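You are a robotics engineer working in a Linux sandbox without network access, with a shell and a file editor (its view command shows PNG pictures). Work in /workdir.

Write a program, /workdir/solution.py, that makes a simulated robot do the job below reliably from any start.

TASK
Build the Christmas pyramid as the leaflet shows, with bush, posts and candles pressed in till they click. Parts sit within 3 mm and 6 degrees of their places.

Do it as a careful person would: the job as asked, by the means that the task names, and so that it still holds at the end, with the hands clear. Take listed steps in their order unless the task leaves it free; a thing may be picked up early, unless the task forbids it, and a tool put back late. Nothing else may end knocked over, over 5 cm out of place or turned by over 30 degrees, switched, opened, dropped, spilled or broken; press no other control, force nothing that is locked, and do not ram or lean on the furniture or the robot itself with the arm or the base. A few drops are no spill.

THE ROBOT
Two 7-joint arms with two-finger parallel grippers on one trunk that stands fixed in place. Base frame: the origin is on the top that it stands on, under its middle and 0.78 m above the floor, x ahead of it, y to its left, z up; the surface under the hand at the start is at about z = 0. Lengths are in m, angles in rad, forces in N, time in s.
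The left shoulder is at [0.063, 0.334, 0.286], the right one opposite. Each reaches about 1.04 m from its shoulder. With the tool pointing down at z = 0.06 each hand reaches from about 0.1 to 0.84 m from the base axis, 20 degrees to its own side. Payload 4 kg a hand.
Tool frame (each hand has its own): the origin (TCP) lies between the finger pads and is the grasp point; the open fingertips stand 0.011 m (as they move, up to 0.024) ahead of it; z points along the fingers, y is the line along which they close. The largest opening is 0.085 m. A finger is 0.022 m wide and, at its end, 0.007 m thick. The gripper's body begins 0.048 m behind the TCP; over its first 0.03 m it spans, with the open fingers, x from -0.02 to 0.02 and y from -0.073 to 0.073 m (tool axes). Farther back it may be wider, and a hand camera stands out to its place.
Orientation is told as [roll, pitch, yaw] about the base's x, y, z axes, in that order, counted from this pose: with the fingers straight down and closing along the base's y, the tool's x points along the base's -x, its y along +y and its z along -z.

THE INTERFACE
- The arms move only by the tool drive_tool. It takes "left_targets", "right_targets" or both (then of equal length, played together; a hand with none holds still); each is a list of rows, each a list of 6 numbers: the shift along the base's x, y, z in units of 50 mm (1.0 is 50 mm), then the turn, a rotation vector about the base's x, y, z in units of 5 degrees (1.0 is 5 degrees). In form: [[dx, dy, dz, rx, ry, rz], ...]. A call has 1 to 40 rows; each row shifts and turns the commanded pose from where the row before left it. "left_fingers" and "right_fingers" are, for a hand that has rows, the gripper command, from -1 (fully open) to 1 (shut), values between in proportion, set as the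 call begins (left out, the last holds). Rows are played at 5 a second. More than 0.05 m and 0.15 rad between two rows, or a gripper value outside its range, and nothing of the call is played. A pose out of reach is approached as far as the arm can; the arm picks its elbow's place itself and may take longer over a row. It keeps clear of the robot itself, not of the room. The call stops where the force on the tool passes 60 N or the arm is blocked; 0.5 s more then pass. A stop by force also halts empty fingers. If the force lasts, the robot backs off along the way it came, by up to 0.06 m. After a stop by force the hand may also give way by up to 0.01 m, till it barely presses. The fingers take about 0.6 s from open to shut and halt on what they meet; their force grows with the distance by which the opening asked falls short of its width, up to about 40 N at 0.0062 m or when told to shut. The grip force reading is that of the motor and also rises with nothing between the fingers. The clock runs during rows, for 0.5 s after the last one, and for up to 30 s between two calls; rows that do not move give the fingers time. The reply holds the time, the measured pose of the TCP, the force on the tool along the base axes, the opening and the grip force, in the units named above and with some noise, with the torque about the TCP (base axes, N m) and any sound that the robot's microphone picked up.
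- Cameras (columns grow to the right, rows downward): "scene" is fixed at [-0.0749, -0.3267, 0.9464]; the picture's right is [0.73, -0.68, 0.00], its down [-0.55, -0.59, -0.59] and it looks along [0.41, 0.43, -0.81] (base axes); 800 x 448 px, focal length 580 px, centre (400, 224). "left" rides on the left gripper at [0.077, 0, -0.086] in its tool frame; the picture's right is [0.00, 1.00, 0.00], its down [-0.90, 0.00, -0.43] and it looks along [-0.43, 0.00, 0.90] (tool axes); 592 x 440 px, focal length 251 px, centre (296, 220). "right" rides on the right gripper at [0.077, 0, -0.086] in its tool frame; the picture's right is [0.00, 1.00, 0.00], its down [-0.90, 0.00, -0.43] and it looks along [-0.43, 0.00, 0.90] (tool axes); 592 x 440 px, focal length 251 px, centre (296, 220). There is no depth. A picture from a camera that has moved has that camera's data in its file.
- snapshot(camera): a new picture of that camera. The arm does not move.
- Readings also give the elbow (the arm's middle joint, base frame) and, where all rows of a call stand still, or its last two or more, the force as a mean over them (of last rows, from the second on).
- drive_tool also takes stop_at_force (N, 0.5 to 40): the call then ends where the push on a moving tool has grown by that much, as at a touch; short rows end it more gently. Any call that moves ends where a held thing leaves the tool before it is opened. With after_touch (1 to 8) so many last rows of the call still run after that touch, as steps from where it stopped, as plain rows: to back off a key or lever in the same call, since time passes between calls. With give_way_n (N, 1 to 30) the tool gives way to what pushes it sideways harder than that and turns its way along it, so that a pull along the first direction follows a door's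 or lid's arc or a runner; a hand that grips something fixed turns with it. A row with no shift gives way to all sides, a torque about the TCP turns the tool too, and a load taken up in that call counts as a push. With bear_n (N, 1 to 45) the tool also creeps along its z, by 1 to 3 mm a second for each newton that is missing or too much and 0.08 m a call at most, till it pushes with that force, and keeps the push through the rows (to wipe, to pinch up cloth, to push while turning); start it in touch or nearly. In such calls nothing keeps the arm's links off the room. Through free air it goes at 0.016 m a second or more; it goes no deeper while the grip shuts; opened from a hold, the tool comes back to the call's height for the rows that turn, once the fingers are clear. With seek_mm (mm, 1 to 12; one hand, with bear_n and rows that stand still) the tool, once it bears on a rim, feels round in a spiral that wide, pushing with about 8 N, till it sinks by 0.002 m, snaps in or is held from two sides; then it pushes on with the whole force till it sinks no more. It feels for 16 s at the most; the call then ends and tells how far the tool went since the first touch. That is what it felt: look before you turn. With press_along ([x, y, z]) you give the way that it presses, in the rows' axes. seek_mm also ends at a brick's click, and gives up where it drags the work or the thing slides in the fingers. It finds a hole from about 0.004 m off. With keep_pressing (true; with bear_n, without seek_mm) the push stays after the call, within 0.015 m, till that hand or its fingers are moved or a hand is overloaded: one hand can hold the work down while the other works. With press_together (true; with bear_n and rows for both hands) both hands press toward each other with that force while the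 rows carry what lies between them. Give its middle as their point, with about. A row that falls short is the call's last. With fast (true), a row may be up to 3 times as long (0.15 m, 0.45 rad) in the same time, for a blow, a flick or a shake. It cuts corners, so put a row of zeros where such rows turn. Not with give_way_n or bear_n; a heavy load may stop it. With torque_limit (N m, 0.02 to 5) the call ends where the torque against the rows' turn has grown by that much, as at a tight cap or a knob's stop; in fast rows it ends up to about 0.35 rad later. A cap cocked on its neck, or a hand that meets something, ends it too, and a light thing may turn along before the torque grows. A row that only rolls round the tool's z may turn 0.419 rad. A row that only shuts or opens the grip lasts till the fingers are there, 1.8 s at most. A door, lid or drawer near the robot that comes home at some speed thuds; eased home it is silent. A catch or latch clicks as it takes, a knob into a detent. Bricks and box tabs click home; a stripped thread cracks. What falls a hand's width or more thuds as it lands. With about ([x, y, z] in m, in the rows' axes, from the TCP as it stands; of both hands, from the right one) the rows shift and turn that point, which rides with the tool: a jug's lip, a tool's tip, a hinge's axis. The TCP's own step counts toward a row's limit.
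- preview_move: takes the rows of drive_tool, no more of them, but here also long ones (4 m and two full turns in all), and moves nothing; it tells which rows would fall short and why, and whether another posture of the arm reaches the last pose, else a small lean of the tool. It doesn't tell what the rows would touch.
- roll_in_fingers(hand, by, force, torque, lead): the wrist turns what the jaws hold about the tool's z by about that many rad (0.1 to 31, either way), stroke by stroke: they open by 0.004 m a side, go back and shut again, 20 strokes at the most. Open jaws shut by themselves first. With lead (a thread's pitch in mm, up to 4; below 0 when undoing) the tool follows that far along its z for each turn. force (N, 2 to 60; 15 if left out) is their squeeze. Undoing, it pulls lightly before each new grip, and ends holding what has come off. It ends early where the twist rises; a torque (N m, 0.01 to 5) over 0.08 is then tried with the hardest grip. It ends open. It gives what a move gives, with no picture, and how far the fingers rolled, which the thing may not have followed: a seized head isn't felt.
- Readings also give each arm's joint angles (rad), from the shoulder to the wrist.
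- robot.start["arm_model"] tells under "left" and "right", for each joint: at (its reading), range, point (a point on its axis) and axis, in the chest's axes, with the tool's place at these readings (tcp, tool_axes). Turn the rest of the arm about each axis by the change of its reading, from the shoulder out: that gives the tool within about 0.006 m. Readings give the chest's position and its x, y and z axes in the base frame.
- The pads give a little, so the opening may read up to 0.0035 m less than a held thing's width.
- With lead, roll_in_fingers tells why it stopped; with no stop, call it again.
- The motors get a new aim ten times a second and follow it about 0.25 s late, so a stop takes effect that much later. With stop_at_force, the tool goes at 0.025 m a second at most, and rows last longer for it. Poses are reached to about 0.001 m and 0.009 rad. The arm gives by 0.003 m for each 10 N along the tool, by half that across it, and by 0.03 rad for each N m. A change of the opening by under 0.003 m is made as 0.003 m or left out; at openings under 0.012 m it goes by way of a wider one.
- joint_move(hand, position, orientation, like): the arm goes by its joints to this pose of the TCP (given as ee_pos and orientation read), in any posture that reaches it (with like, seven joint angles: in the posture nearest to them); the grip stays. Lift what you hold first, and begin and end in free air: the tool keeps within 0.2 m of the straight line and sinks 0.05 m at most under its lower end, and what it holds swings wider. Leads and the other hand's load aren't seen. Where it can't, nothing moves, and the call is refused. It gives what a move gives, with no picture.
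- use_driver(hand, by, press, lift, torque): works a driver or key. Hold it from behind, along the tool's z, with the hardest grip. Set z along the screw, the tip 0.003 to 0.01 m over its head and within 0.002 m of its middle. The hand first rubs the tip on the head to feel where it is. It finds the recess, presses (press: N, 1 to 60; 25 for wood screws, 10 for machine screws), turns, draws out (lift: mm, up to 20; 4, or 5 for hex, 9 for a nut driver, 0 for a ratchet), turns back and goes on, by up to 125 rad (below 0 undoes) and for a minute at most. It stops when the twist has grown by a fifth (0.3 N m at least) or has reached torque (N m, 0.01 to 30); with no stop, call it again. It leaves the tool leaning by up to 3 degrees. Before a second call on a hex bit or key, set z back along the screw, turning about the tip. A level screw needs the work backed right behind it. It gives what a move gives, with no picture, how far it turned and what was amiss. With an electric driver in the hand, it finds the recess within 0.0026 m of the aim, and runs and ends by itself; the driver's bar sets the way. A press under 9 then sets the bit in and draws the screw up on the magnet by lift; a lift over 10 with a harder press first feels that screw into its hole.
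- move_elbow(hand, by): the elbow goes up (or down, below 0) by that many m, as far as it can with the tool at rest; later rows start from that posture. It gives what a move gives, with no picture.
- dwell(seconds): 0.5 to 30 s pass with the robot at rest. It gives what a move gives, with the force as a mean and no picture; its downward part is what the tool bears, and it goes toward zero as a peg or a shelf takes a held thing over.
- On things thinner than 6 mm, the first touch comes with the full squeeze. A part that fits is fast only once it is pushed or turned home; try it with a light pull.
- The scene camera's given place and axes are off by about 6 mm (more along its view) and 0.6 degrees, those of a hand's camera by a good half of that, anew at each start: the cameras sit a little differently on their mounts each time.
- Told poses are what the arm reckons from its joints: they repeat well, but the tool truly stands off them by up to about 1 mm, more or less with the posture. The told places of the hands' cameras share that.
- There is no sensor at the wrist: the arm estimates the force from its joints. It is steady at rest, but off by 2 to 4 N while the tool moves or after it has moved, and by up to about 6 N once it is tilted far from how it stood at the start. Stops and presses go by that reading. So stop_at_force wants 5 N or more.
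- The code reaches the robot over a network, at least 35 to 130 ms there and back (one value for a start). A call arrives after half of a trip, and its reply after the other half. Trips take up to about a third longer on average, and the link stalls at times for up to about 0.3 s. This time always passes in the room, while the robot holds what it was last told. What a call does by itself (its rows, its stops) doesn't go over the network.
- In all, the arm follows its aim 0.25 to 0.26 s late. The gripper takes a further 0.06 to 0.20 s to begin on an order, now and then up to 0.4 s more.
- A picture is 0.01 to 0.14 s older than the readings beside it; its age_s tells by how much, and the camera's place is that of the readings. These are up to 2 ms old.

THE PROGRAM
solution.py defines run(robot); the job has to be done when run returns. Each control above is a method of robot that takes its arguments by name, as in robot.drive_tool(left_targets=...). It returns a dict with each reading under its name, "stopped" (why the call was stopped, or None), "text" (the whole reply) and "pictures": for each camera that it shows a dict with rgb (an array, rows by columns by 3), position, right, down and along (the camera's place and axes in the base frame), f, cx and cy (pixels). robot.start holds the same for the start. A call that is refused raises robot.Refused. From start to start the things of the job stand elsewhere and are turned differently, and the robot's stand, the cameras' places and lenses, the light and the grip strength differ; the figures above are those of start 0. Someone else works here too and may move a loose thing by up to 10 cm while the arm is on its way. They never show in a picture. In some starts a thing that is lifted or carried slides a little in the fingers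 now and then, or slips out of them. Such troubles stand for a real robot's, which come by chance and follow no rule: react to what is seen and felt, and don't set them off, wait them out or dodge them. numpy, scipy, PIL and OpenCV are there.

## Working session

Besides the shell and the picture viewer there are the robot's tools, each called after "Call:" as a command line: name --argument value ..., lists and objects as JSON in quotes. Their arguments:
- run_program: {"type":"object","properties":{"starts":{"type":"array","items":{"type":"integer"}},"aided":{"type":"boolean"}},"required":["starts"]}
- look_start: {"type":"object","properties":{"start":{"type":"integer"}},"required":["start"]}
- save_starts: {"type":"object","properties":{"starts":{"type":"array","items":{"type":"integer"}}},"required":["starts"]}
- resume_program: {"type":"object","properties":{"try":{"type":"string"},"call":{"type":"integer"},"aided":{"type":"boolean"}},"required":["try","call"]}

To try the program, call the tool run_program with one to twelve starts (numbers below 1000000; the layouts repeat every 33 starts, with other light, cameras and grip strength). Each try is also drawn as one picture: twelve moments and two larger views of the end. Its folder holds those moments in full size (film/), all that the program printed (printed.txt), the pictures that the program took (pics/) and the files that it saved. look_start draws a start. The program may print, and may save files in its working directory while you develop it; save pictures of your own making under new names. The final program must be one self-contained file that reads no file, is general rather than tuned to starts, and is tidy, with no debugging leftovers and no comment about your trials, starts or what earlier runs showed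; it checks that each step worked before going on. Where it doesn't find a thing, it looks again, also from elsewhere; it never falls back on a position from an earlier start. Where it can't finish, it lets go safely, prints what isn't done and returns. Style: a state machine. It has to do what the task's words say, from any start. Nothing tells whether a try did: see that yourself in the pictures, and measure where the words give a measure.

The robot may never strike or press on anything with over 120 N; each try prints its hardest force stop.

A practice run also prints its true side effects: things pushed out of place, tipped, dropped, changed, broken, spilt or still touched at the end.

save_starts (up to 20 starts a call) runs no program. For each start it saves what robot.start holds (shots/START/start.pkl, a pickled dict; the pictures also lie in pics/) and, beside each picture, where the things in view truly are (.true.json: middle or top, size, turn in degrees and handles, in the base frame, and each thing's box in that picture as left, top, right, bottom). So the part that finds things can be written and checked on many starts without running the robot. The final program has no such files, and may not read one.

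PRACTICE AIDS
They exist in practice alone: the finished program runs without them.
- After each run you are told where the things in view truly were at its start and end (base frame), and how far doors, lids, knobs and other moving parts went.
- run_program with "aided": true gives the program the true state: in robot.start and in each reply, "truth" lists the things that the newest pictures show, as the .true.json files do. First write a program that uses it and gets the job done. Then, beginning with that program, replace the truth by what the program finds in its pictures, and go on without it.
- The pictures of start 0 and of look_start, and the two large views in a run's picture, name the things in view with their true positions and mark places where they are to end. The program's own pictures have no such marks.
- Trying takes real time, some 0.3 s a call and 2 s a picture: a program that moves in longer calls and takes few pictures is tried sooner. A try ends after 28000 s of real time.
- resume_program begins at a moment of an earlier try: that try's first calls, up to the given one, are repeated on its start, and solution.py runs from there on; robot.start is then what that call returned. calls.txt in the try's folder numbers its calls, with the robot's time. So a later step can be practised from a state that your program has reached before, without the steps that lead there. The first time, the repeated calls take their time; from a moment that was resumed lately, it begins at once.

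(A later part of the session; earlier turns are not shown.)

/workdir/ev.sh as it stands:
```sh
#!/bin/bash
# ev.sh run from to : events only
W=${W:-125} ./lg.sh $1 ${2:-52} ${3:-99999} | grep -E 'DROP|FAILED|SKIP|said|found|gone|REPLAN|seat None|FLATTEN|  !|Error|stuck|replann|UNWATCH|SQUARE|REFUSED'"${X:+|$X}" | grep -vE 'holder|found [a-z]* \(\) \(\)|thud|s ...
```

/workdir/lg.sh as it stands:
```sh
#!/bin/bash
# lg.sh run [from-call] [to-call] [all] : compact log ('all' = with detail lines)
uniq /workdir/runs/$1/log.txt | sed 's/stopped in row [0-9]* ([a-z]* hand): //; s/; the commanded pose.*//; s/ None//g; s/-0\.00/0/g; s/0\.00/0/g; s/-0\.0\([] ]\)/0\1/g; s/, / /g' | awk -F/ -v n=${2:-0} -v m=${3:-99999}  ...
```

Call:
run_program --starts '[81,86,89,103,63,64,128,112,72,74,67,85]'

```text
start 81: the program ran to its end; ended at 1255 s after 662 calls; force stops 0; side effects: none; picture: runs/029_start81/film.png
truly, at the start (base frame, m): pyramid foot middle [0.36, -0.08, 0.025], turned -90.0 degrees; steel spindle middle [0.47, -0.33, 0.097], turned -90.0 degrees; white turntable middle [0.527, -0.421, 0.02], turned 3.0 degrees; turned spruce middle [0.375, -0.235, 0.038], turned -75.0 degrees; turned spruce middle [0.429, -0.239, 0.038], turned 93.0 degrees; turned spruce middle [0.2, -0.368, 0.038], turned -148.0 degrees; cross beam middle [0.162, -0.13, 0.015], turned -39.0 degrees; red hub middle [0.402, 0.079, 0.027], turned -101.0 degrees; wooden vane middle [0.365, 0.382, 0.007], turned -115.0 degrees; wooden vane middle [0.253, 0.216, 0.022], turned -90.0 degrees; wooden vane middle [0.253, 0.15, 0.022], turned -90.0 degrees; wooden vane middle [0.185, 0.386, 0.007], turned 62.0 degrees; wooden vane middle [0.413, 0.216, 0.022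], turned -90.0 degrees; wooden vane middle [0.413, 0.15, 0.022], turned -90.0 degrees; brass bush middle [0.343, 0.098, 0.021], turned 163.0 degrees; turned post middle [0.47, -0.21, 0.083], turned -90.0 degrees
truly, at the end (base frame, m): pyramid foot middle [0.36, -0.08, 0.025], turned -90.0 degrees; steel spindle middle [0.294, -0.165, 0.032], turned 130.0 degrees; white turntable middle [0.399, 0.007, 0.046], turned -168.0 degrees; turned spruce middle [0.487, 0.016, 0.02], turned 161.0 degrees; turned spruce middle [0.451, 0.107, 0.02], turned -87.0 degrees; turned spruce middle [0.487, 0.06, 0.02], turned -2.0 degrees; cross beam middle [0.204, -0.173, 0.015], turned 79.0 degrees; red hub middle [0.402, 0.079, 0.027], turned -101.0 degrees; wooden vane middle [0.365, 0.382, 0.007], turned -115.0 degrees; wooden vane middle [0.253, 0.216, 0.022], turned -90.0 degrees; wooden vane middle [0.253, 0.15, 0.022], turned -90.0 degrees; wooden vane middle [0.185, 0.386, 0.007], turned 62.0 degrees; wooden vane middle [0.413, 0.216, 0.022], turned -90.0 degrees; wooden vane middle [0.413, 0.15, 0.022], turned -90.0 degrees; brass bush middle [0.36, -0.08, 0.041], turned 90.0 degrees; turned post middle [0.36, -0.012, 0.103], turned -58.0 degrees
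solution.py:2110: UserWarning: Gimbal lock detected. Setting third angle to zero since it is not possible to uniquely determine all angles.
  state = getattr(self, "on_" + (state if self.strain < 1.1 else State.FINISH).name.lower())()
not done: spindle, turntable, spruce, spruce, spruce, beam, candle, candle, candle, candle, hub, vane, vane, vane, vane, vane, vane
cpu 218 real 1844

start 86: the program ran to its end; ended at 1328 s after 821 calls; force stops 0; side effects: none; picture: runs/029_start86/film.png
truly, at the start (base frame, m): pyramid foot middle [0.36, 0.12, 0.025], turned -90.0 degrees; steel spindle middle [0.47, -0.13, 0.097], turned -90.0 degrees; white turntable middle [0.442, -0.223, 0.023], turned -90.0 degrees; turned spruce middle [0.377, -0.028, 0.038], turned -99.0 degrees; turned spruce middle [0.421, -0.051, 0.038], turned 2.0 degrees; turned spruce middle [0.281, -0.184, 0.038], turned -8.0 degrees; cross beam middle [0.104, 0.237, 0.011], turned 9.0 degrees; red hub middle [0.455, 0.27, 0.027], turned -90.0 degrees; wooden vane middle [0.253, 0.482, 0.022], turned -90.0 degrees; wooden vane middle [0.253, 0.416, 0.022], turned -90.0 degrees; wooden vane middle [0.253, 0.35, 0.022], turned -90.0 degrees; wooden vane middle [0.207, 0.587, 0.007], turned 56.0 degrees; wooden vane middle [0.413, 0.416, 0.022], turned -90.0 degrees; wooden vane middle [0.413, 0.35, 0.022], turned -90.0 degrees; brass bush middle [0.355, 0.294, 0.021], turned -50.0 degrees; turned post middle [0.47, -0.01, 0.083], turned -90.0 degrees
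truly, at the end (base frame, m): pyramid foot middle [0.361, 0.12, 0.025], turned -90.0 degrees; white turntable middle [0.361, 0.12, 0.071], turned 30.0 degrees; turned spruce middle [0.325, 0.12, 0.092], turned -12.0 degrees; turned spruce middle [0.378, 0.088, 0.092], turned 22.0 degrees; cross beam middle [0.361, 0.119, 0.167], turned -90.0 degrees; red hub middle [0.361, 0.12, 0.202], turned 149.0 degrees; wooden vane middle [0.326, 0.062, 0.202], turned 149.0 degrees; wooden vane middle [0.394, 0.061, 0.202], turned -151.0 degrees; wooden vane middle [0.327, 0.179, 0.2], turned 29.0 degrees; wooden vane middle [0.395, 0.179, 0.201], turned -31.0 degrees; wooden vane middle [0.293, 0.121, 0.201], turned 89.0 degrees; wooden vane middle [0.429, 0.119, 0.201], turned -91.0 degrees; turned post middle [0.361, 0.188, 0.103], turned -57.0 degrees; turned post middle [0.361, 0.052, 0.103], turned -139.0 degrees; pyramid candle middle [0.43, 0.066, 0.065], turned -59.0 degrees; pyramid candle middle [0.43, 0.174, 0.065], turned -54.0 degrees
the pyramid is built
cpu 156 real 1917

start 89: the program ran to its end; ended at 1425 s after 841 calls; force stops 1, the hardest at 60 N; side effects: none; picture: runs/029_start89/film.png
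truly, at the start (base frame, m): pyramid foot middle [0.36, 0.12, 0.025], turned -90.0 degrees; steel spindle middle [0.47, -0.13, 0.097], turned -90.0 degrees; white turntable middle [0.442, -0.223, 0.023], turned -90.0 degrees; turned spruce middle [0.38, -0.022, 0.038], turned 170.0 degrees; turned spruce middle [0.402, -0.084, 0.038], turned -90.0 degrees; turned spruce middle [0.247, -0.119, 0.038], turned -178.0 degrees; cross beam middle [0.162, 0.149, 0.015], turned -96.0 degrees; red hub middle [0.419, 0.279, 0.027], turned 15.0 degrees; wooden vane middle [0.253, 0.416, 0.022], turned -90.0 degrees; wooden vane middle [0.253, 0.35, 0.022], turned -90.0 degrees; wooden vane middle [0.346, 0.543, 0.007], turned 73.0 degrees; wooden vane middle [0.413, 0.416, 0.022], turned -90.0 degrees; wooden vane middle [0.413, 0.35, 0.022], turned -90.0 degrees; brass bush middle [0.325, 0.302, 0.021], turned 103.0 degrees; turned post middle [0.47, -0.01, 0.083], turned -90.0 degrees; turned post middle [0.47, -0.07, 0.083], turned -90.0 degrees
truly, at the end (base frame, m): pyramid foot middle [0.361, 0.12, 0.025], turned -90.0 degrees; steel spindle middle [0.36, 0.12, 0.12], turned -104.0 degrees; white turntable middle [0.36, 0.12, 0.071], turned 30.0 degrees; turned spruce middle [0.379, 0.089, 0.092], turned 20.0 degrees; turned spruce middle [0.378, 0.151, 0.092], turned 61.0 degrees; turned spruce middle [0.325, 0.12, 0.092], turned 152.0 degrees; cross beam middle [0.36, 0.121, 0.167], turned -90.0 degrees; red hub middle [0.361, 0.121, 0.202], turned 31.0 degrees; wooden vane middle [0.429, 0.122, 0.201], turned -89.0 degrees; wooden vane middle [0.293, 0.119, 0.202], turned 91.0 degrees; wooden vane middle [0.326, 0.179, 0.201], turned 31.0 degrees; wooden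 vane middle [0.394, 0.18, 0.2], turned -29.0 degrees; wooden vane middle [0.328, 0.061, 0.202], turned 151.0 degrees; wooden vane middle [0.396, 0.062, 0.202], turned -149.0 degrees; turned post middle [0.361, 0.052, 0.103], turned -96.0 degrees; turned post middle [0.36, 0.188, 0.103], turned -71.0 degrees
the pyramid is built
cpu 172 real 2026

start 103: the program ran to its end; ended at 1338 s after 803 calls; force stops 0; side effects: none; picture: runs/029_start103/film.png
truly, at the start (base frame, m): pyramid foot middle [0.36, -0.08, 0.025], turned -90.0 degrees; steel spindle middle [0.47, -0.33, 0.097], turned -90.0 degrees; white turntable middle [0.222, -0.422, 0.023], turned 128.0 degrees; turned spruce middle [0.372, -0.218, 0.038], turned 11.0 degrees; turned spruce middle [0.377, -0.29, 0.038], turned -165.0 degrees; turned spruce middle [0.493, -0.429, 0.038], turned 133.0 degrees; cross beam middle [0.18, -0.086, 0.015], turned 91.0 degrees; red hub middle [0.455, 0.07, 0.027], turned -90.0 degrees; wooden vane middle [0.339, 0.369, 0.007], turned 74.0 degrees; wooden vane middle [0.253, 0.216, 0.022], turned -90.0 degrees; wooden vane middle [0.253, 0.15, 0.022], turned -90.0 degrees; wooden vane middle [0.175, 0.299, 0.012], turned -60.0 degrees; wooden vane middle [0.413, 0.216, 0.022], turned -90.0 degrees; wooden vane middle [0.413, 0.15, 0.022], turned -90.0 degrees; brass bush middle [0.259, 0.097, 0.021], turned -136.0 degrees; turned post middle [0.47, -0.21, 0.083], turned -90.0 degrees
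truly, at the end (base frame, m): pyramid foot middle [0.361, -0.079, 0.025], turned -90.0 degrees; steel spindle middle [0.36, -0.079, 0.12], turned -18.0 degrees; white turntable middle [0.36, -0.08, 0.071], turned 29.0 degrees; turned spruce middle [0.325, -0.079, 0.092], turned 0.0 degrees; turned spruce middle [0.378, -0.111, 0.092], turned -167.0 degrees; cross beam middle [0.361, -0.079, 0.167], turned 90.0 degrees; red hub middle [0.36, -0.08, 0.202], turned -91.0 degrees; wooden vane middle [0.292, -0.079, 0.201], turned 89.0 degrees; wooden vane middle [0.393, -0.139, 0.201], turned -151.0 degrees; wooden vane middle [0.395, -0.021, 0.202], turned -31.0 degrees; wooden vane middle [0.428, -0.081, 0.202], turned -91.0 degrees; wooden vane middle [0.327, -0.021, 0.202], turned 29.0 degrees; wooden vane middle [0.325, -0.138, 0.2], turned 149.0 degrees; turned post middle [0.36, -0.011, 0.103], turned -82.0 degrees; turned post middle [0.361, -0.147, 0.103], turned -115.0 degrees; pyramid candle middle [0.43, -0.133, 0.065], turned -86.0 degrees
the pyramid is built
cpu 162 real 1930

start 63: the program ran to its end; ended at 1294 s after 808 calls; force stops 0; side effects: none; picture: runs/029_start63/film.png
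truly, at the start (base frame, m): pyramid foot middle [0.36, 0.12, 0.025], turned -90.0 degrees; steel spindle middle [0.47, -0.13, 0.097], turned -90.0 degrees; white turntable middle [0.463, -0.232, 0.023], turned -129.0 degrees; turned spruce middle [0.407, -0.044, 0.038], turned 6.0 degrees; turned spruce middle [0.402, -0.084, 0.038], turned -90.0 degrees; turned spruce middle [0.296, -0.133, 0.038], turned -141.0 degrees; cross beam middle [0.177, 0.095, 0.015], turned -108.0 degrees; red hub middle [0.397, 0.282, 0.027], turned 174.0 degrees; wooden vane middle [0.248, 0.581, 0.007], turned -99.0 degrees; wooden vane middle [0.253, 0.35, 0.022], turned -90.0 degrees; wooden vane middle [0.458, 0.571, 0.007], turned 63.0 degrees; wooden vane middle [0.413, 0.416, 0.022], turned -90.0 degrees; wooden vane middle [0.413, 0.35, 0.022], turned -90.0 degrees; brass bush middle [0.32, 0.301, 0.021], turned -55.0 degrees; turned post middle [0.47, -0.01, 0.083], turned -90.0 degrees; turned post middle [0.47, -0.07, 0.083], turned -90.0 degrees
truly, at the end (base frame, m): pyramid foot middle [0.36, 0.12, 0.025], turned -90.0 degrees; steel spindle middle [0.36, 0.12, 0.12], turned -45.0 degrees; white turntable middle [0.36, 0.12, 0.071], turned 29.0 degrees; turned spruce middle [0.378, 0.151, 0.092], turned -175.0 degrees; turned spruce middle [0.378, 0.089, 0.092], turned -17.0 degrees; turned spruce middle [0.324, 0.121, 0.092], turned -126.0 degrees; cross beam middle [0.361, 0.12, 0.167], turned -90.0 degrees; red hub middle [0.36, 0.12, 0.202], turned -88.0 degrees; wooden vane middle [0.324, 0.178, 0.201], turned 32.0 degrees; wooden vane middle [0.392, 0.18, 0.201], turned -28.0 degrees; wooden vane middle [0.329, 0.06, 0.201], turned 152.0 degrees; wooden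 vane middle [0.428, 0.122, 0.202], turned -88.0 degrees; wooden vane middle [0.396, 0.062, 0.202], turned -148.0 degrees; wooden vane middle [0.292, 0.118, 0.2], turned 92.0 degrees; turned post middle [0.36, 0.188, 0.103], turned -25.0 degrees; turned post middle [0.36, 0.052, 0.103], turned -41.0 degrees
the pyramid is built
cpu 162 real 1895

start 64: the program ran to its end; ended at 1166 s after 733 calls; force stops 0; side effects: none; picture: runs/029_start64/film.png
truly, at the start (base frame, m): pyramid foot middle [0.36, -0.08, 0.025], turned -90.0 degrees; steel spindle middle [0.47, -0.33, 0.097], turned -90.0 degrees; white turntable middle [0.488, -0.434, 0.023], turned -81.0 degrees; turned spruce middle [0.391, -0.223, 0.038], turned 64.0 degrees; turned spruce middle [0.39, -0.278, 0.038], turned 21.0 degrees; turned spruce middle [0.233, -0.408, 0.038], turned 31.0 degrees; cross beam middle [0.121, -0.125, 0.006], turned -80.0 degrees; red hub middle [0.455, 0.07, 0.027], turned -90.0 degrees; wooden vane middle [0.253, 0.282, 0.022], turned -90.0 degrees; wooden vane middle [0.253, 0.216, 0.022], turned -90.0 degrees; wooden vane middle [0.253, 0.15, 0.022], turned -90.0 degrees; wooden vane middle [0.203, 0.382, 0.007], turned -78.0 degrees; wooden vane middle [0.413, 0.216, 0.022], turned -90.0 degrees; wooden vane middle [0.413, 0.15, 0.022], turned -90.0 degrees; brass bush middle [0.319, 0.065, 0.021], turned 166.0 degrees; turned post middle [0.47, -0.21, 0.083], turned -90.0 degrees
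truly, at the end (base frame, m): pyramid foot middle [0.36, -0.08, 0.025], turned -90.0 degrees; steel spindle middle [0.36, -0.08, 0.12], turned -74.0 degrees; white turntable middle [0.361, -0.08, 0.071], turned 29.0 degrees; turned spruce middle [0.378, -0.111, 0.092], turned -88.0 degrees; turned spruce middle [0.325, -0.079, 0.092], turned -144.0 degrees; cross beam middle [0.36, -0.079, 0.167], turned -90.0 degrees; red hub middle [0.36, -0.08, 0.202], turned -90.0 degrees; wooden vane middle [0.292, -0.079, 0.201], turned 90.0 degrees; wooden vane middle [0.327, -0.02, 0.201], turned 30.0 degrees; wooden vane middle [0.394, -0.139, 0.202], turned -150.0 degrees; wooden vane middle [0.428, -0.08, 0.202], turned -90.0 degrees; wooden vane middle [0.326, -0.138, 0.201], turned 150.0 degrees; wooden vane middle [0.395, -0.021, 0.201], turned -30.0 degrees; turned post middle [0.36, -0.012, 0.103], turned -42.0 degrees; turned post middle [0.36, -0.148, 0.103], turned -23.0 degrees; pyramid candle middle [0.43, -0.025, 0.065], turned -68.0 degrees
the pyramid is built
cpu 136 real 1686

start 128: the program ran to its end; ended at 1284 s after 788 calls; force stops 0; side effects: none; picture: runs/029_start128/film.png
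truly, at the start (base frame, m): pyramid foot middle [0.36, 0.12, 0.025], turned -90.0 degrees; steel spindle middle [0.47, -0.13, 0.097], turned -90.0 degrees; white turntable middle [0.442, -0.223, 0.023], turned -90.0 degrees; turned spruce middle [0.402, -0.032, 0.038], turned -90.0 degrees; turned spruce middle [0.402, -0.084, 0.038], turned -90.0 degrees; turned spruce middle [0.257, -0.106, 0.038], turned 155.0 degrees; cross beam middle [0.074, 0.139, 0.006], turned -85.0 degrees; red hub middle [0.424, 0.338, 0.027], turned 31.0 degrees; wooden vane middle [0.253, 0.482, 0.022], turned -90.0 degrees; wooden vane middle [0.253, 0.416, 0.022], turned -90.0 degrees; wooden vane middle [0.253, 0.35, 0.022], turned -90.0 degrees; wooden vane middle [0.428, 0.551, 0.007], turned -98.0 degrees; wooden vane middle [0.524, 0.442, 0.012], turned 78.0 degrees; wooden vane middle [0.214, 0.572, 0.007], turned 110.0 degrees; brass bush middle [0.332, 0.329, 0.021], turned -34.0 degrees; turned post middle [0.47, -0.01, 0.083], turned -90.0 degrees
truly, at the end (base frame, m): pyramid foot middle [0.36, 0.12, 0.025], turned -90.0 degrees; white turntable middle [0.36, 0.121, 0.071], turned 31.0 degrees; turned spruce middle [0.379, 0.09, 0.092], turned 30.0 degrees; turned spruce middle [0.325, 0.12, 0.092], turned -120.0 degrees; turned spruce middle [0.378, 0.152, 0.092], turned -174.0 degrees; cross beam middle [0.361, 0.12, 0.167], turned -90.0 degrees; red hub middle [0.36, 0.12, 0.202], turned 93.0 degrees; wooden vane middle [0.329, 0.06, 0.2], turned 153.0 degrees; wooden vane middle [0.392, 0.181, 0.202], turned -28.0 degrees; wooden vane middle [0.323, 0.177, 0.202], turned 32.0 degrees; wooden vane middle [0.397, 0.063, 0.201], turned -147.0 degrees; wooden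 vane middle [0.292, 0.117, 0.201], turned 93.0 degrees; wooden vane middle [0.428, 0.123, 0.202], turned -87.0 degrees; turned post middle [0.36, 0.188, 0.103], turned -107.0 degrees; turned post middle [0.36, 0.052, 0.103], turned -65.0 degrees; pyramid candle middle [0.291, 0.066, 0.065], turned -20.0 degrees
the pyramid is built
cpu 150 real 1836

start 112: the program ran to its end; ended at 1247 s after 765 calls; force stops 0; side effects: none; picture: runs/029_start112/film.png
truly, at the start (base frame, m): pyramid foot middle [0.36, 0.12, 0.025], turned -90.0 degrees; steel spindle middle [0.47, -0.13, 0.097], turned -90.0 degrees; white turntable middle [0.442, -0.223, 0.023], turned -90.0 degrees; turned spruce middle [0.402, -0.032, 0.038], turned -90.0 degrees; turned spruce middle [0.402, -0.084, 0.038], turned -90.0 degrees; turned spruce middle [0.185, -0.138, 0.038], turned -142.0 degrees; cross beam middle [0.19, 0.22, 0.015], turned -90.0 degrees; red hub middle [0.455, 0.27, 0.027], turned -90.0 degrees; wooden vane middle [0.173, 0.578, 0.007], turned 82.0 degrees; wooden vane middle [0.253, 0.416, 0.022], turned -90.0 degrees; wooden vane middle [0.253, 0.35, 0.022], turned -90.0 degrees; wooden vane middle [0.314, 0.567, 0.007], turned 107.0 degrees; wooden vane middle [0.413, 0.416, 0.022], turned -90.0 degrees; wooden vane middle [0.502, 0.576, 0.007], turned 74.0 degrees; brass bush middle [0.314, 0.277, 0.021], turned 93.0 degrees; turned post middle [0.47, -0.01, 0.083], turned -90.0 degrees
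truly, at the end (base frame, m): pyramid foot middle [0.36, 0.119, 0.025], turned -90.0 degrees; white turntable middle [0.36, 0.12, 0.071], turned 31.0 degrees; turned spruce middle [0.378, 0.089, 0.092], turned -15.0 degrees; turned spruce middle [0.324, 0.119, 0.092], turned -119.0 degrees; cross beam middle [0.36, 0.119, 0.167], turned -90.0 degrees; red hub middle [0.36, 0.119, 0.202], turned -89.0 degrees; wooden vane middle [0.396, 0.061, 0.2], turned -149.0 degrees; wooden vane middle [0.393, 0.179, 0.201], turned -29.0 degrees; wooden vane middle [0.328, 0.06, 0.201], turned 151.0 degrees; wooden vane middle [0.428, 0.121, 0.201], turned -88.0 degrees; wooden vane middle [0.325, 0.177, 0.202], turned 32.0 degrees; wooden vane middle [0.292, 0.118, 0.202], turned 91.0 degrees; turned post middle [0.36, 0.051, 0.103], turned -168.0 degrees; turned post middle [0.36, 0.187, 0.103], turned -75.0 degrees; pyramid candle middle [0.43, 0.174, 0.065], turned -41.0 degrees; pyramid candle middle [0.43, 0.065, 0.065], turned -79.0 degrees
the pyramid is built
cpu 145 real 1825

start 72: the program ran to its end; ended at 1300 s after 823 calls; force stops 0; side effects: none; picture: runs/029_start72/film.png
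truly, at the start (base frame, m): pyramid foot middle [0.36, -0.08, 0.025], turned -90.0 degrees; steel spindle middle [0.47, -0.33, 0.097], turned -90.0 degrees; white turntable middle [0.518, -0.421, 0.021], turned 81.0 degrees; turned spruce middle [0.402, -0.232, 0.038], turned -90.0 degrees; turned spruce middle [0.402, -0.284, 0.038], turned -90.0 degrees; turned spruce middle [0.264, -0.527, 0.011], turned -151.0 degrees; cross beam middle [0.114, -0.1, 0.006], turned -93.0 degrees; red hub middle [0.455, 0.07, 0.027], turned -90.0 degrees; wooden vane middle [0.176, 0.394, 0.007], turned 76.0 degrees; wooden vane middle [0.253, 0.216, 0.022], turned -90.0 degrees; wooden vane middle [0.253, 0.15, 0.022], turned -90.0 degrees; wooden vane middle [0.309, 0.368, 0.007], turned 65.0 degrees; wooden vane middle [0.413, 0.216, 0.022], turned -90.0 degrees; wooden vane middle [0.413, 0.15, 0.022], turned -90.0 degrees; brass bush middle [0.287, 0.101, 0.021], turned 44.0 degrees; turned post middle [0.47, -0.21, 0.083], turned -90.0 degrees
truly, at the end (base frame, m): pyramid foot middle [0.265, -0.078, 0.025], turned -89.0 degrees; steel spindle middle [0.265, -0.078, 0.12], turned 3.0 degrees; white turntable middle [0.265, -0.078, 0.071], turned -89.0 degrees; turned spruce middle [0.284, -0.109, 0.092], turned 123.0 degrees; turned spruce middle [0.282, -0.047, 0.092], turned -118.0 degrees; turned spruce middle [0.229, -0.079, 0.092], turned 167.0 degrees; cross beam middle [0.265, -0.079, 0.167], turned -89.0 degrees; red hub middle [0.264, -0.078, 0.202], turned -90.0 degrees; wooden vane middle [0.196, -0.077, 0.2], turned 90.0 degrees; wooden vane middle [0.298, -0.137, 0.202], turned -150.0 degrees; wooden vane middle [0.299, -0.02, 0.201], turned -30.0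 degrees; wooden vane middle [0.332, -0.079, 0.201], turned -90.0 degrees; wooden vane middle [0.23, -0.137, 0.201], turned 150.0 degrees; wooden vane middle [0.231, -0.019, 0.201], turned 30.0 degrees; turned post middle [0.264, -0.01, 0.103], turned -87.0 degrees; turned post middle [0.265, -0.146, 0.103], turned 12.0 degrees
the pyramid is built
cpu 160 real 1908

start 74: the program ran to its end; ended at 1170 s after 747 calls; force stops 0; side effects: none; picture: runs/029_start74/film.png
truly, at the start (base frame, m): pyramid foot middle [0.36, 0.12, 0.025], turned -90.0 degrees; steel spindle middle [0.47, -0.13, 0.097], turned -90.0 degrees; white turntable middle [0.206, -0.156, 0.023], turned 85.0 degrees; turned spruce middle [0.402, -0.032, 0.038], turned -90.0 degrees; turned spruce middle [0.402, -0.084, 0.038], turned -90.0 degrees; turned spruce middle [0.528, -0.208, 0.029], turned -104.0 degrees; cross beam middle [0.072, 0.145, 0.006], turned -58.0 degrees; red hub middle [0.455, 0.27, 0.027], turned -90.0 degrees; wooden vane middle [0.253, 0.482, 0.022], turned -90.0 degrees; wooden vane middle [0.253, 0.416, 0.022], turned -90.0 degrees; wooden vane middle [0.253, 0.35, 0.022], turned -90.0 degrees; wooden vane middle [0.413, 0.482, 0.022], turned -90.0 degrees; wooden vane middle [0.416, 0.592, 0.007], turned 47.0 degrees; wooden vane middle [0.491, 0.393, 0.012], turned 59.0 degrees; brass bush middle [0.263, 0.301, 0.021], turned 17.0 degrees; turned post middle [0.47, -0.01, 0.083], turned -90.0 degrees
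truly, at the end (base frame, m): pyramid foot middle [0.36, 0.12, 0.025], turned -90.0 degrees; white turntable middle [0.36, 0.121, 0.071], turned 31.0 degrees; turned spruce middle [0.378, 0.09, 0.092], turned -15.0 degrees; turned spruce middle [0.378, 0.152, 0.092], turned 62.0 degrees; turned spruce middle [0.324, 0.12, 0.092], turned -25.0 degrees; cross beam middle [0.36, 0.12, 0.167], turned -90.0 degrees; red hub middle [0.36, 0.121, 0.202], turned -89.0 degrees; wooden vane middle [0.326, 0.179, 0.201], turned 31.0 degrees; wooden vane middle [0.428, 0.122, 0.201], turned -89.0 degrees; wooden vane middle [0.328, 0.061, 0.202], turned 151.0 degrees; wooden vane middle [0.396, 0.062, 0.201], turned -149.0 degrees; wooden vane middle [0.292, 0.119, 0.202], turned 91.0 degrees; wooden vane middle [0.394, 0.18, 0.201], turned -29.0 degrees; turned post middle [0.36, 0.052, 0.103], turned -47.0 degrees; turned post middle [0.36, 0.188, 0.103], turned -66.0 degrees; pyramid candle middle [0.43, 0.066, 0.065], turned -115.0 degrees
the pyramid is built
cpu 144 real 1743

start 67: the program ran to its end; ended at 1274 s after 774 calls; force stops 0; side effects: none; picture: runs/029_start67/film.png
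truly, at the start (base frame, m): pyramid foot middle [0.36, -0.08, 0.025], turned -90.0 degrees; steel spindle middle [0.47, -0.33, 0.097], turned -90.0 degrees; white turntable middle [0.522, -0.431, 0.021], turned -4.0 degrees; turned spruce middle [0.419, -0.238, 0.038], turned 151.0 degrees; turned spruce middle [0.378, -0.295, 0.038], turned -173.0 degrees; turned spruce middle [0.416, -0.429, 0.038], turned 26.0 degrees; cross beam middle [0.163, -0.026, 0.015], turned 57.0 degrees; red hub middle [0.399, 0.08, 0.027], turned 90.0 degrees; wooden vane middle [0.36, 0.366, 0.007], turned -76.0 degrees; wooden vane middle [0.253, 0.216, 0.022], turned -90.0 degrees; wooden vane middle [0.253, 0.15, 0.022], turned -90.0 degrees; wooden vane middle [0.413, 0.282, 0.022], turned -90.0 degrees; wooden vane middle [0.413, 0.216, 0.022], turned -90.0 degrees; wooden vane middle [0.227, 0.389, 0.007], turned -36.0 degrees; brass bush middle [0.346, 0.076, 0.021], turned 177.0 degrees; turned post middle [0.47, -0.21, 0.083], turned -90.0 degrees
truly, at the end (base frame, m): pyramid foot middle [0.36, -0.08, 0.025], turned -90.0 degrees; white turntable middle [0.36, -0.079, 0.071], turned 31.0 degrees; turned spruce middle [0.324, -0.08, 0.092], turned 167.0 degrees; turned spruce middle [0.379, -0.11, 0.092], turned 113.0 degrees; turned spruce middle [0.378, -0.048, 0.092], turned 55.0 degrees; cross beam middle [0.361, -0.079, 0.167], turned 90.0 degrees; red hub middle [0.361, -0.079, 0.202], turned 92.0 degrees; wooden vane middle [0.325, -0.021, 0.201], turned 32.0 degrees; wooden vane middle [0.396, -0.137, 0.201], turned -148.0 degrees; wooden vane middle [0.293, -0.081, 0.202], turned 92.0 degrees; wooden vane middle [0.393, -0.02, 0.2], turned -28.0 degrees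; wooden vane middle [0.328, -0.139, 0.202], turned 152.0 degrees; wooden vane middle [0.429, -0.078, 0.2], turned -88.0 degrees; turned post middle [0.361, -0.148, 0.103], turned -85.0 degrees; turned post middle [0.36, -0.012, 0.103], turned -44.0 degrees; pyramid candle middle [0.43, -0.134, 0.065], turned -103.0 degrees
the pyramid is built
cpu 144 real 1861

start 85: the program ran to its end; ended at 1258 s after 786 calls; force stops 0; side effects: none; picture: runs/029_start85/film.png
truly, at the start (base frame, m): pyramid foot middle [0.36, -0.08, 0.025], turned -90.0 degrees; steel spindle middle [0.47, -0.33, 0.097], turned -90.0 degrees; white turntable middle [0.503, -0.455, 0.023], turned -90.0 degrees; turned spruce middle [0.402, -0.232, 0.038], turned -90.0 degrees; turned spruce middle [0.402, -0.284, 0.038], turned -90.0 degrees; turned spruce middle [0.242, -0.402, 0.038], turned -25.0 degrees; cross beam middle [0.107, -0.08, 0.006], turned -82.0 degrees; red hub middle [0.424, 0.073, 0.027], turned 176.0 degrees; wooden vane middle [0.274, 0.374, 0.007], turned 131.0 degrees; wooden vane middle [0.253, 0.216, 0.022], turned -90.0 degrees; wooden vane middle [0.253, 0.15, 0.022], turned -90.0 degrees; wooden vane middle [0.507, 0.36, 0.008], turned -163.0 degrees; wooden vane middle [0.463, 0.231, 0.012], turned 92.0 degrees; wooden vane middle [0.413, 0.15, 0.022], turned -90.0 degrees; brass bush middle [0.345, 0.097, 0.021], turned -75.0 degrees; turned post middle [0.47, -0.21, 0.083], turned -90.0 degrees
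truly, at the end (base frame, m): pyramid foot middle [0.36, -0.079, 0.025], turned -90.0 degrees; steel spindle middle [0.36, -0.079, 0.12], turned -74.0 degrees; white turntable middle [0.36, -0.079, 0.071], turned -91.0 degrees; turned spruce middle [0.325, -0.079, 0.092], turned -61.0 degrees; turned spruce middle [0.378, -0.11, 0.092], turned -77.0 degrees; turned spruce middle [0.379, -0.048, 0.092], turned 26.0 degrees; cross beam middle [0.36, -0.08, 0.167], turned -90.0 degrees; red hub middle [0.36, -0.079, 0.202], turned 147.0 degrees; wooden vane middle [0.391, -0.14, 0.202], turned -153.0 degrees; wooden vane middle [0.33, -0.019, 0.2], turned 27.0 degrees; wooden vane middle [0.428, -0.083, 0.202], turned -93.0 degrees; wooden vane middle [0.323, -0.136, 0.201], turned 147.0 degrees; wooden vane middle [0.397, -0.022, 0.201], turned -33.0 degrees; wooden vane middle [0.292, -0.075, 0.201], turned 87.0 degrees; turned post middle [0.36, -0.011, 0.103], turned -41.0 degrees; turned post middle [0.36, -0.147, 0.103], turned -50.0 degrees
the pyramid is built
cpu 143 real 1851
```

```bash
cd /workdir; W=140 X="PLAN beam|FITTED" ./ev.sh 029_start81 280 | head -30; echo ====; W=150 ./ev.sh 029_start89 | head -20
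```

```text
291/498 FITTED spruce 2  askew 0.68
326/546 FITTED post 0  askew 0
343/572 FAILED ALIGN the post is not seen in the fingers
345/578 REPLAN 1 0.02 (361 -148 138 0 0 -75)
353/588 FAILED ALIGN the post is not seen in the fingers
355/595 REPLAN 1 0.05 (360 -148 138 0 0 -105)
366/612 REPLAN 1 0.16 (359 -152 135 0 17 -90)
375/625 FAILED ALIGN the post is not seen in the fingers
377/631 REPLAN 1 0.17 (364 -151 136 0 17 -30)
386/644   ! drive_tool the held thing left the tool
397/679 found post (0.75 0.18) ((354 44 14 6 1 2))
400/686 FAILED APPROACH the post is not where it was
430/751 found post (0.70 0.29) ((409 -174 38 90 88 -141))
485/877 FITTED post 1  askew 0
485/877 PLAN beam left seat 0 cost 0.12 0.27 
505/913 FAILED ALIGN the beam's seat is not seen
506/917 REPLAN 0 0.23 (360 -79 189 0 0 90)
514/926 FAILED ALIGN the beam's seat is not seen
515/930 REPLAN 0 0.52 (360 -81 188 0 0 -90)
524/949 FAILED ALIGN the beam's seat is not seen
525/952 REPLAN 0 2.22 (360 -81 188 0 0 -90)
533/961 FAILED ALIGN the beam's seat is not seen
534/964 REPLAN 0.73 (204 -176 36 0 0 -101)
544/978 PLAN beam left seat 0 cost 0.09 0.06 
553/990   ! drive_tool the held thing left the tool
561/1004 found beam (0.90 0.44) ((203 -173 9 -2 0 -101))
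569/1029 stuck? 0.14 [358.4 -80.7 95.2 -1.6 1.6 -56.4]
569/1029 stuck? 0.18 [371.1 -48.3 70.5 -6.4 4.6 -59.8]
569/1029 stuck? 0.10 [322.1 -79.8 69.0 -2.2 4.6 -59.7]
569/1029 stuck? 0.12 [374.3 -111.7 77.1 -4.6 -2.4 -59.5]
====
143/282 REFUSED it found no way there; nothing moved
   x1
738/1179   ! drive_tool the force on the tool passed its limit at 60 N (the readings are from after the stop)
739/1180 REPLAN 0.41 (175 -149 47 -12 -11 -157)
753/1211 FAILED APPROACH the vane is not where it was
792/1302 found vane (0.78 0.19) ((236 583 0 -32 9 -165))
803/1345 REFUSED it found no way there; nothing moved
```

```bash
cd /workdir && ls && wc -l src/*.py && cat lg.sh ev.sh build.sh && ls runs 2>/dev/null | tail -5; ls -d */ | head -30
```

```text
build.sh
data
dev
ev.sh
lg.sh
m.py
mont.py
o
pics
runs
shots
solution.py
src
start0
tab.py
v
   119 src/10_geometry.py
   102 src/20_arm.py
   163 src/30_shapes.py
    82 src/40_parts.py
    55 src/45_gripper.py
   205 src/50_vision.py
    28 src/55_calibrate.py
   194 src/58_search.py
   166 src/60_hand.py
   335 src/65_world.py
   404 src/70_plan.py
   193 src/75_measure.py
   562 src/80_job.py
  2608 total
#!/bin/bash
# lg.sh run [from-call] [to-call] [all] : compact log ('all' = with detail lines)
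uniq /workdir/runs/$1/log.txt | sed 's/stopped in row [0-9]* ([a-z]* hand): //; s/; the commanded pose.*//; s/ None//g; s/-0\.00/0/g; s/0\.00/0/g; s/-0\.0\([] ]\)/0\1/g; s/, / /g' | awk -F/ -v n=${2:-0} -v m=${3:-99999} '!(($1+0<n || $1+0>m) && $1 ~ /^[0-9]+$/)' | { if [ -n "$4" ]; then cat; else grep -v '^[0-9/]* ~'; fi; } | cut -c1-${W:-170}
#!/bin/bash
# ev.sh run from to : events only
W=${W:-125} ./lg.sh $1 ${2:-52} ${3:-99999} | grep -E 'DROP|FAILED|SKIP|said|found|gone|REPLAN|seat None|FLATTEN|  !|Error|stuck|replann|UNWATCH|SQUARE|REFUSED'"${X:+|$X}" | grep -vE 'holder|found [a-z]* \(\) \(\)|thud|slipped out|found [a-z]* \(0\.[0-3]' | sed 's/grasp.*//; s/joint_move was refused: //' | awk '{k=$0; sub(/^[^ ]* /,"",k); if(k==p){n++} else {if(n)print "   x" n; n=0; print}; p=k}'
#!/bin/bash
# build.sh            final program
# build.sh dev [stop after N fitted parts [extra.py]]     (resume finds its checkpoint by itself)
cd /workdir
if [ "$1" = dev ]; then
  cat src/*.py dev/harness.py $3 > solution.py
  echo "STOP=${2:-99}" >> solution.py
else cat src/*.py | grep -v '#dev$' > solution.py; fi
python3 -c "import ast;ast.parse(open('solution.py').read())" && wc -l solution.py
029_start74
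029_start81
029_start85
029_start86
029_start89
data/
dev/
o/
pics/
runs/
shots/
src/
start0/
v/
```

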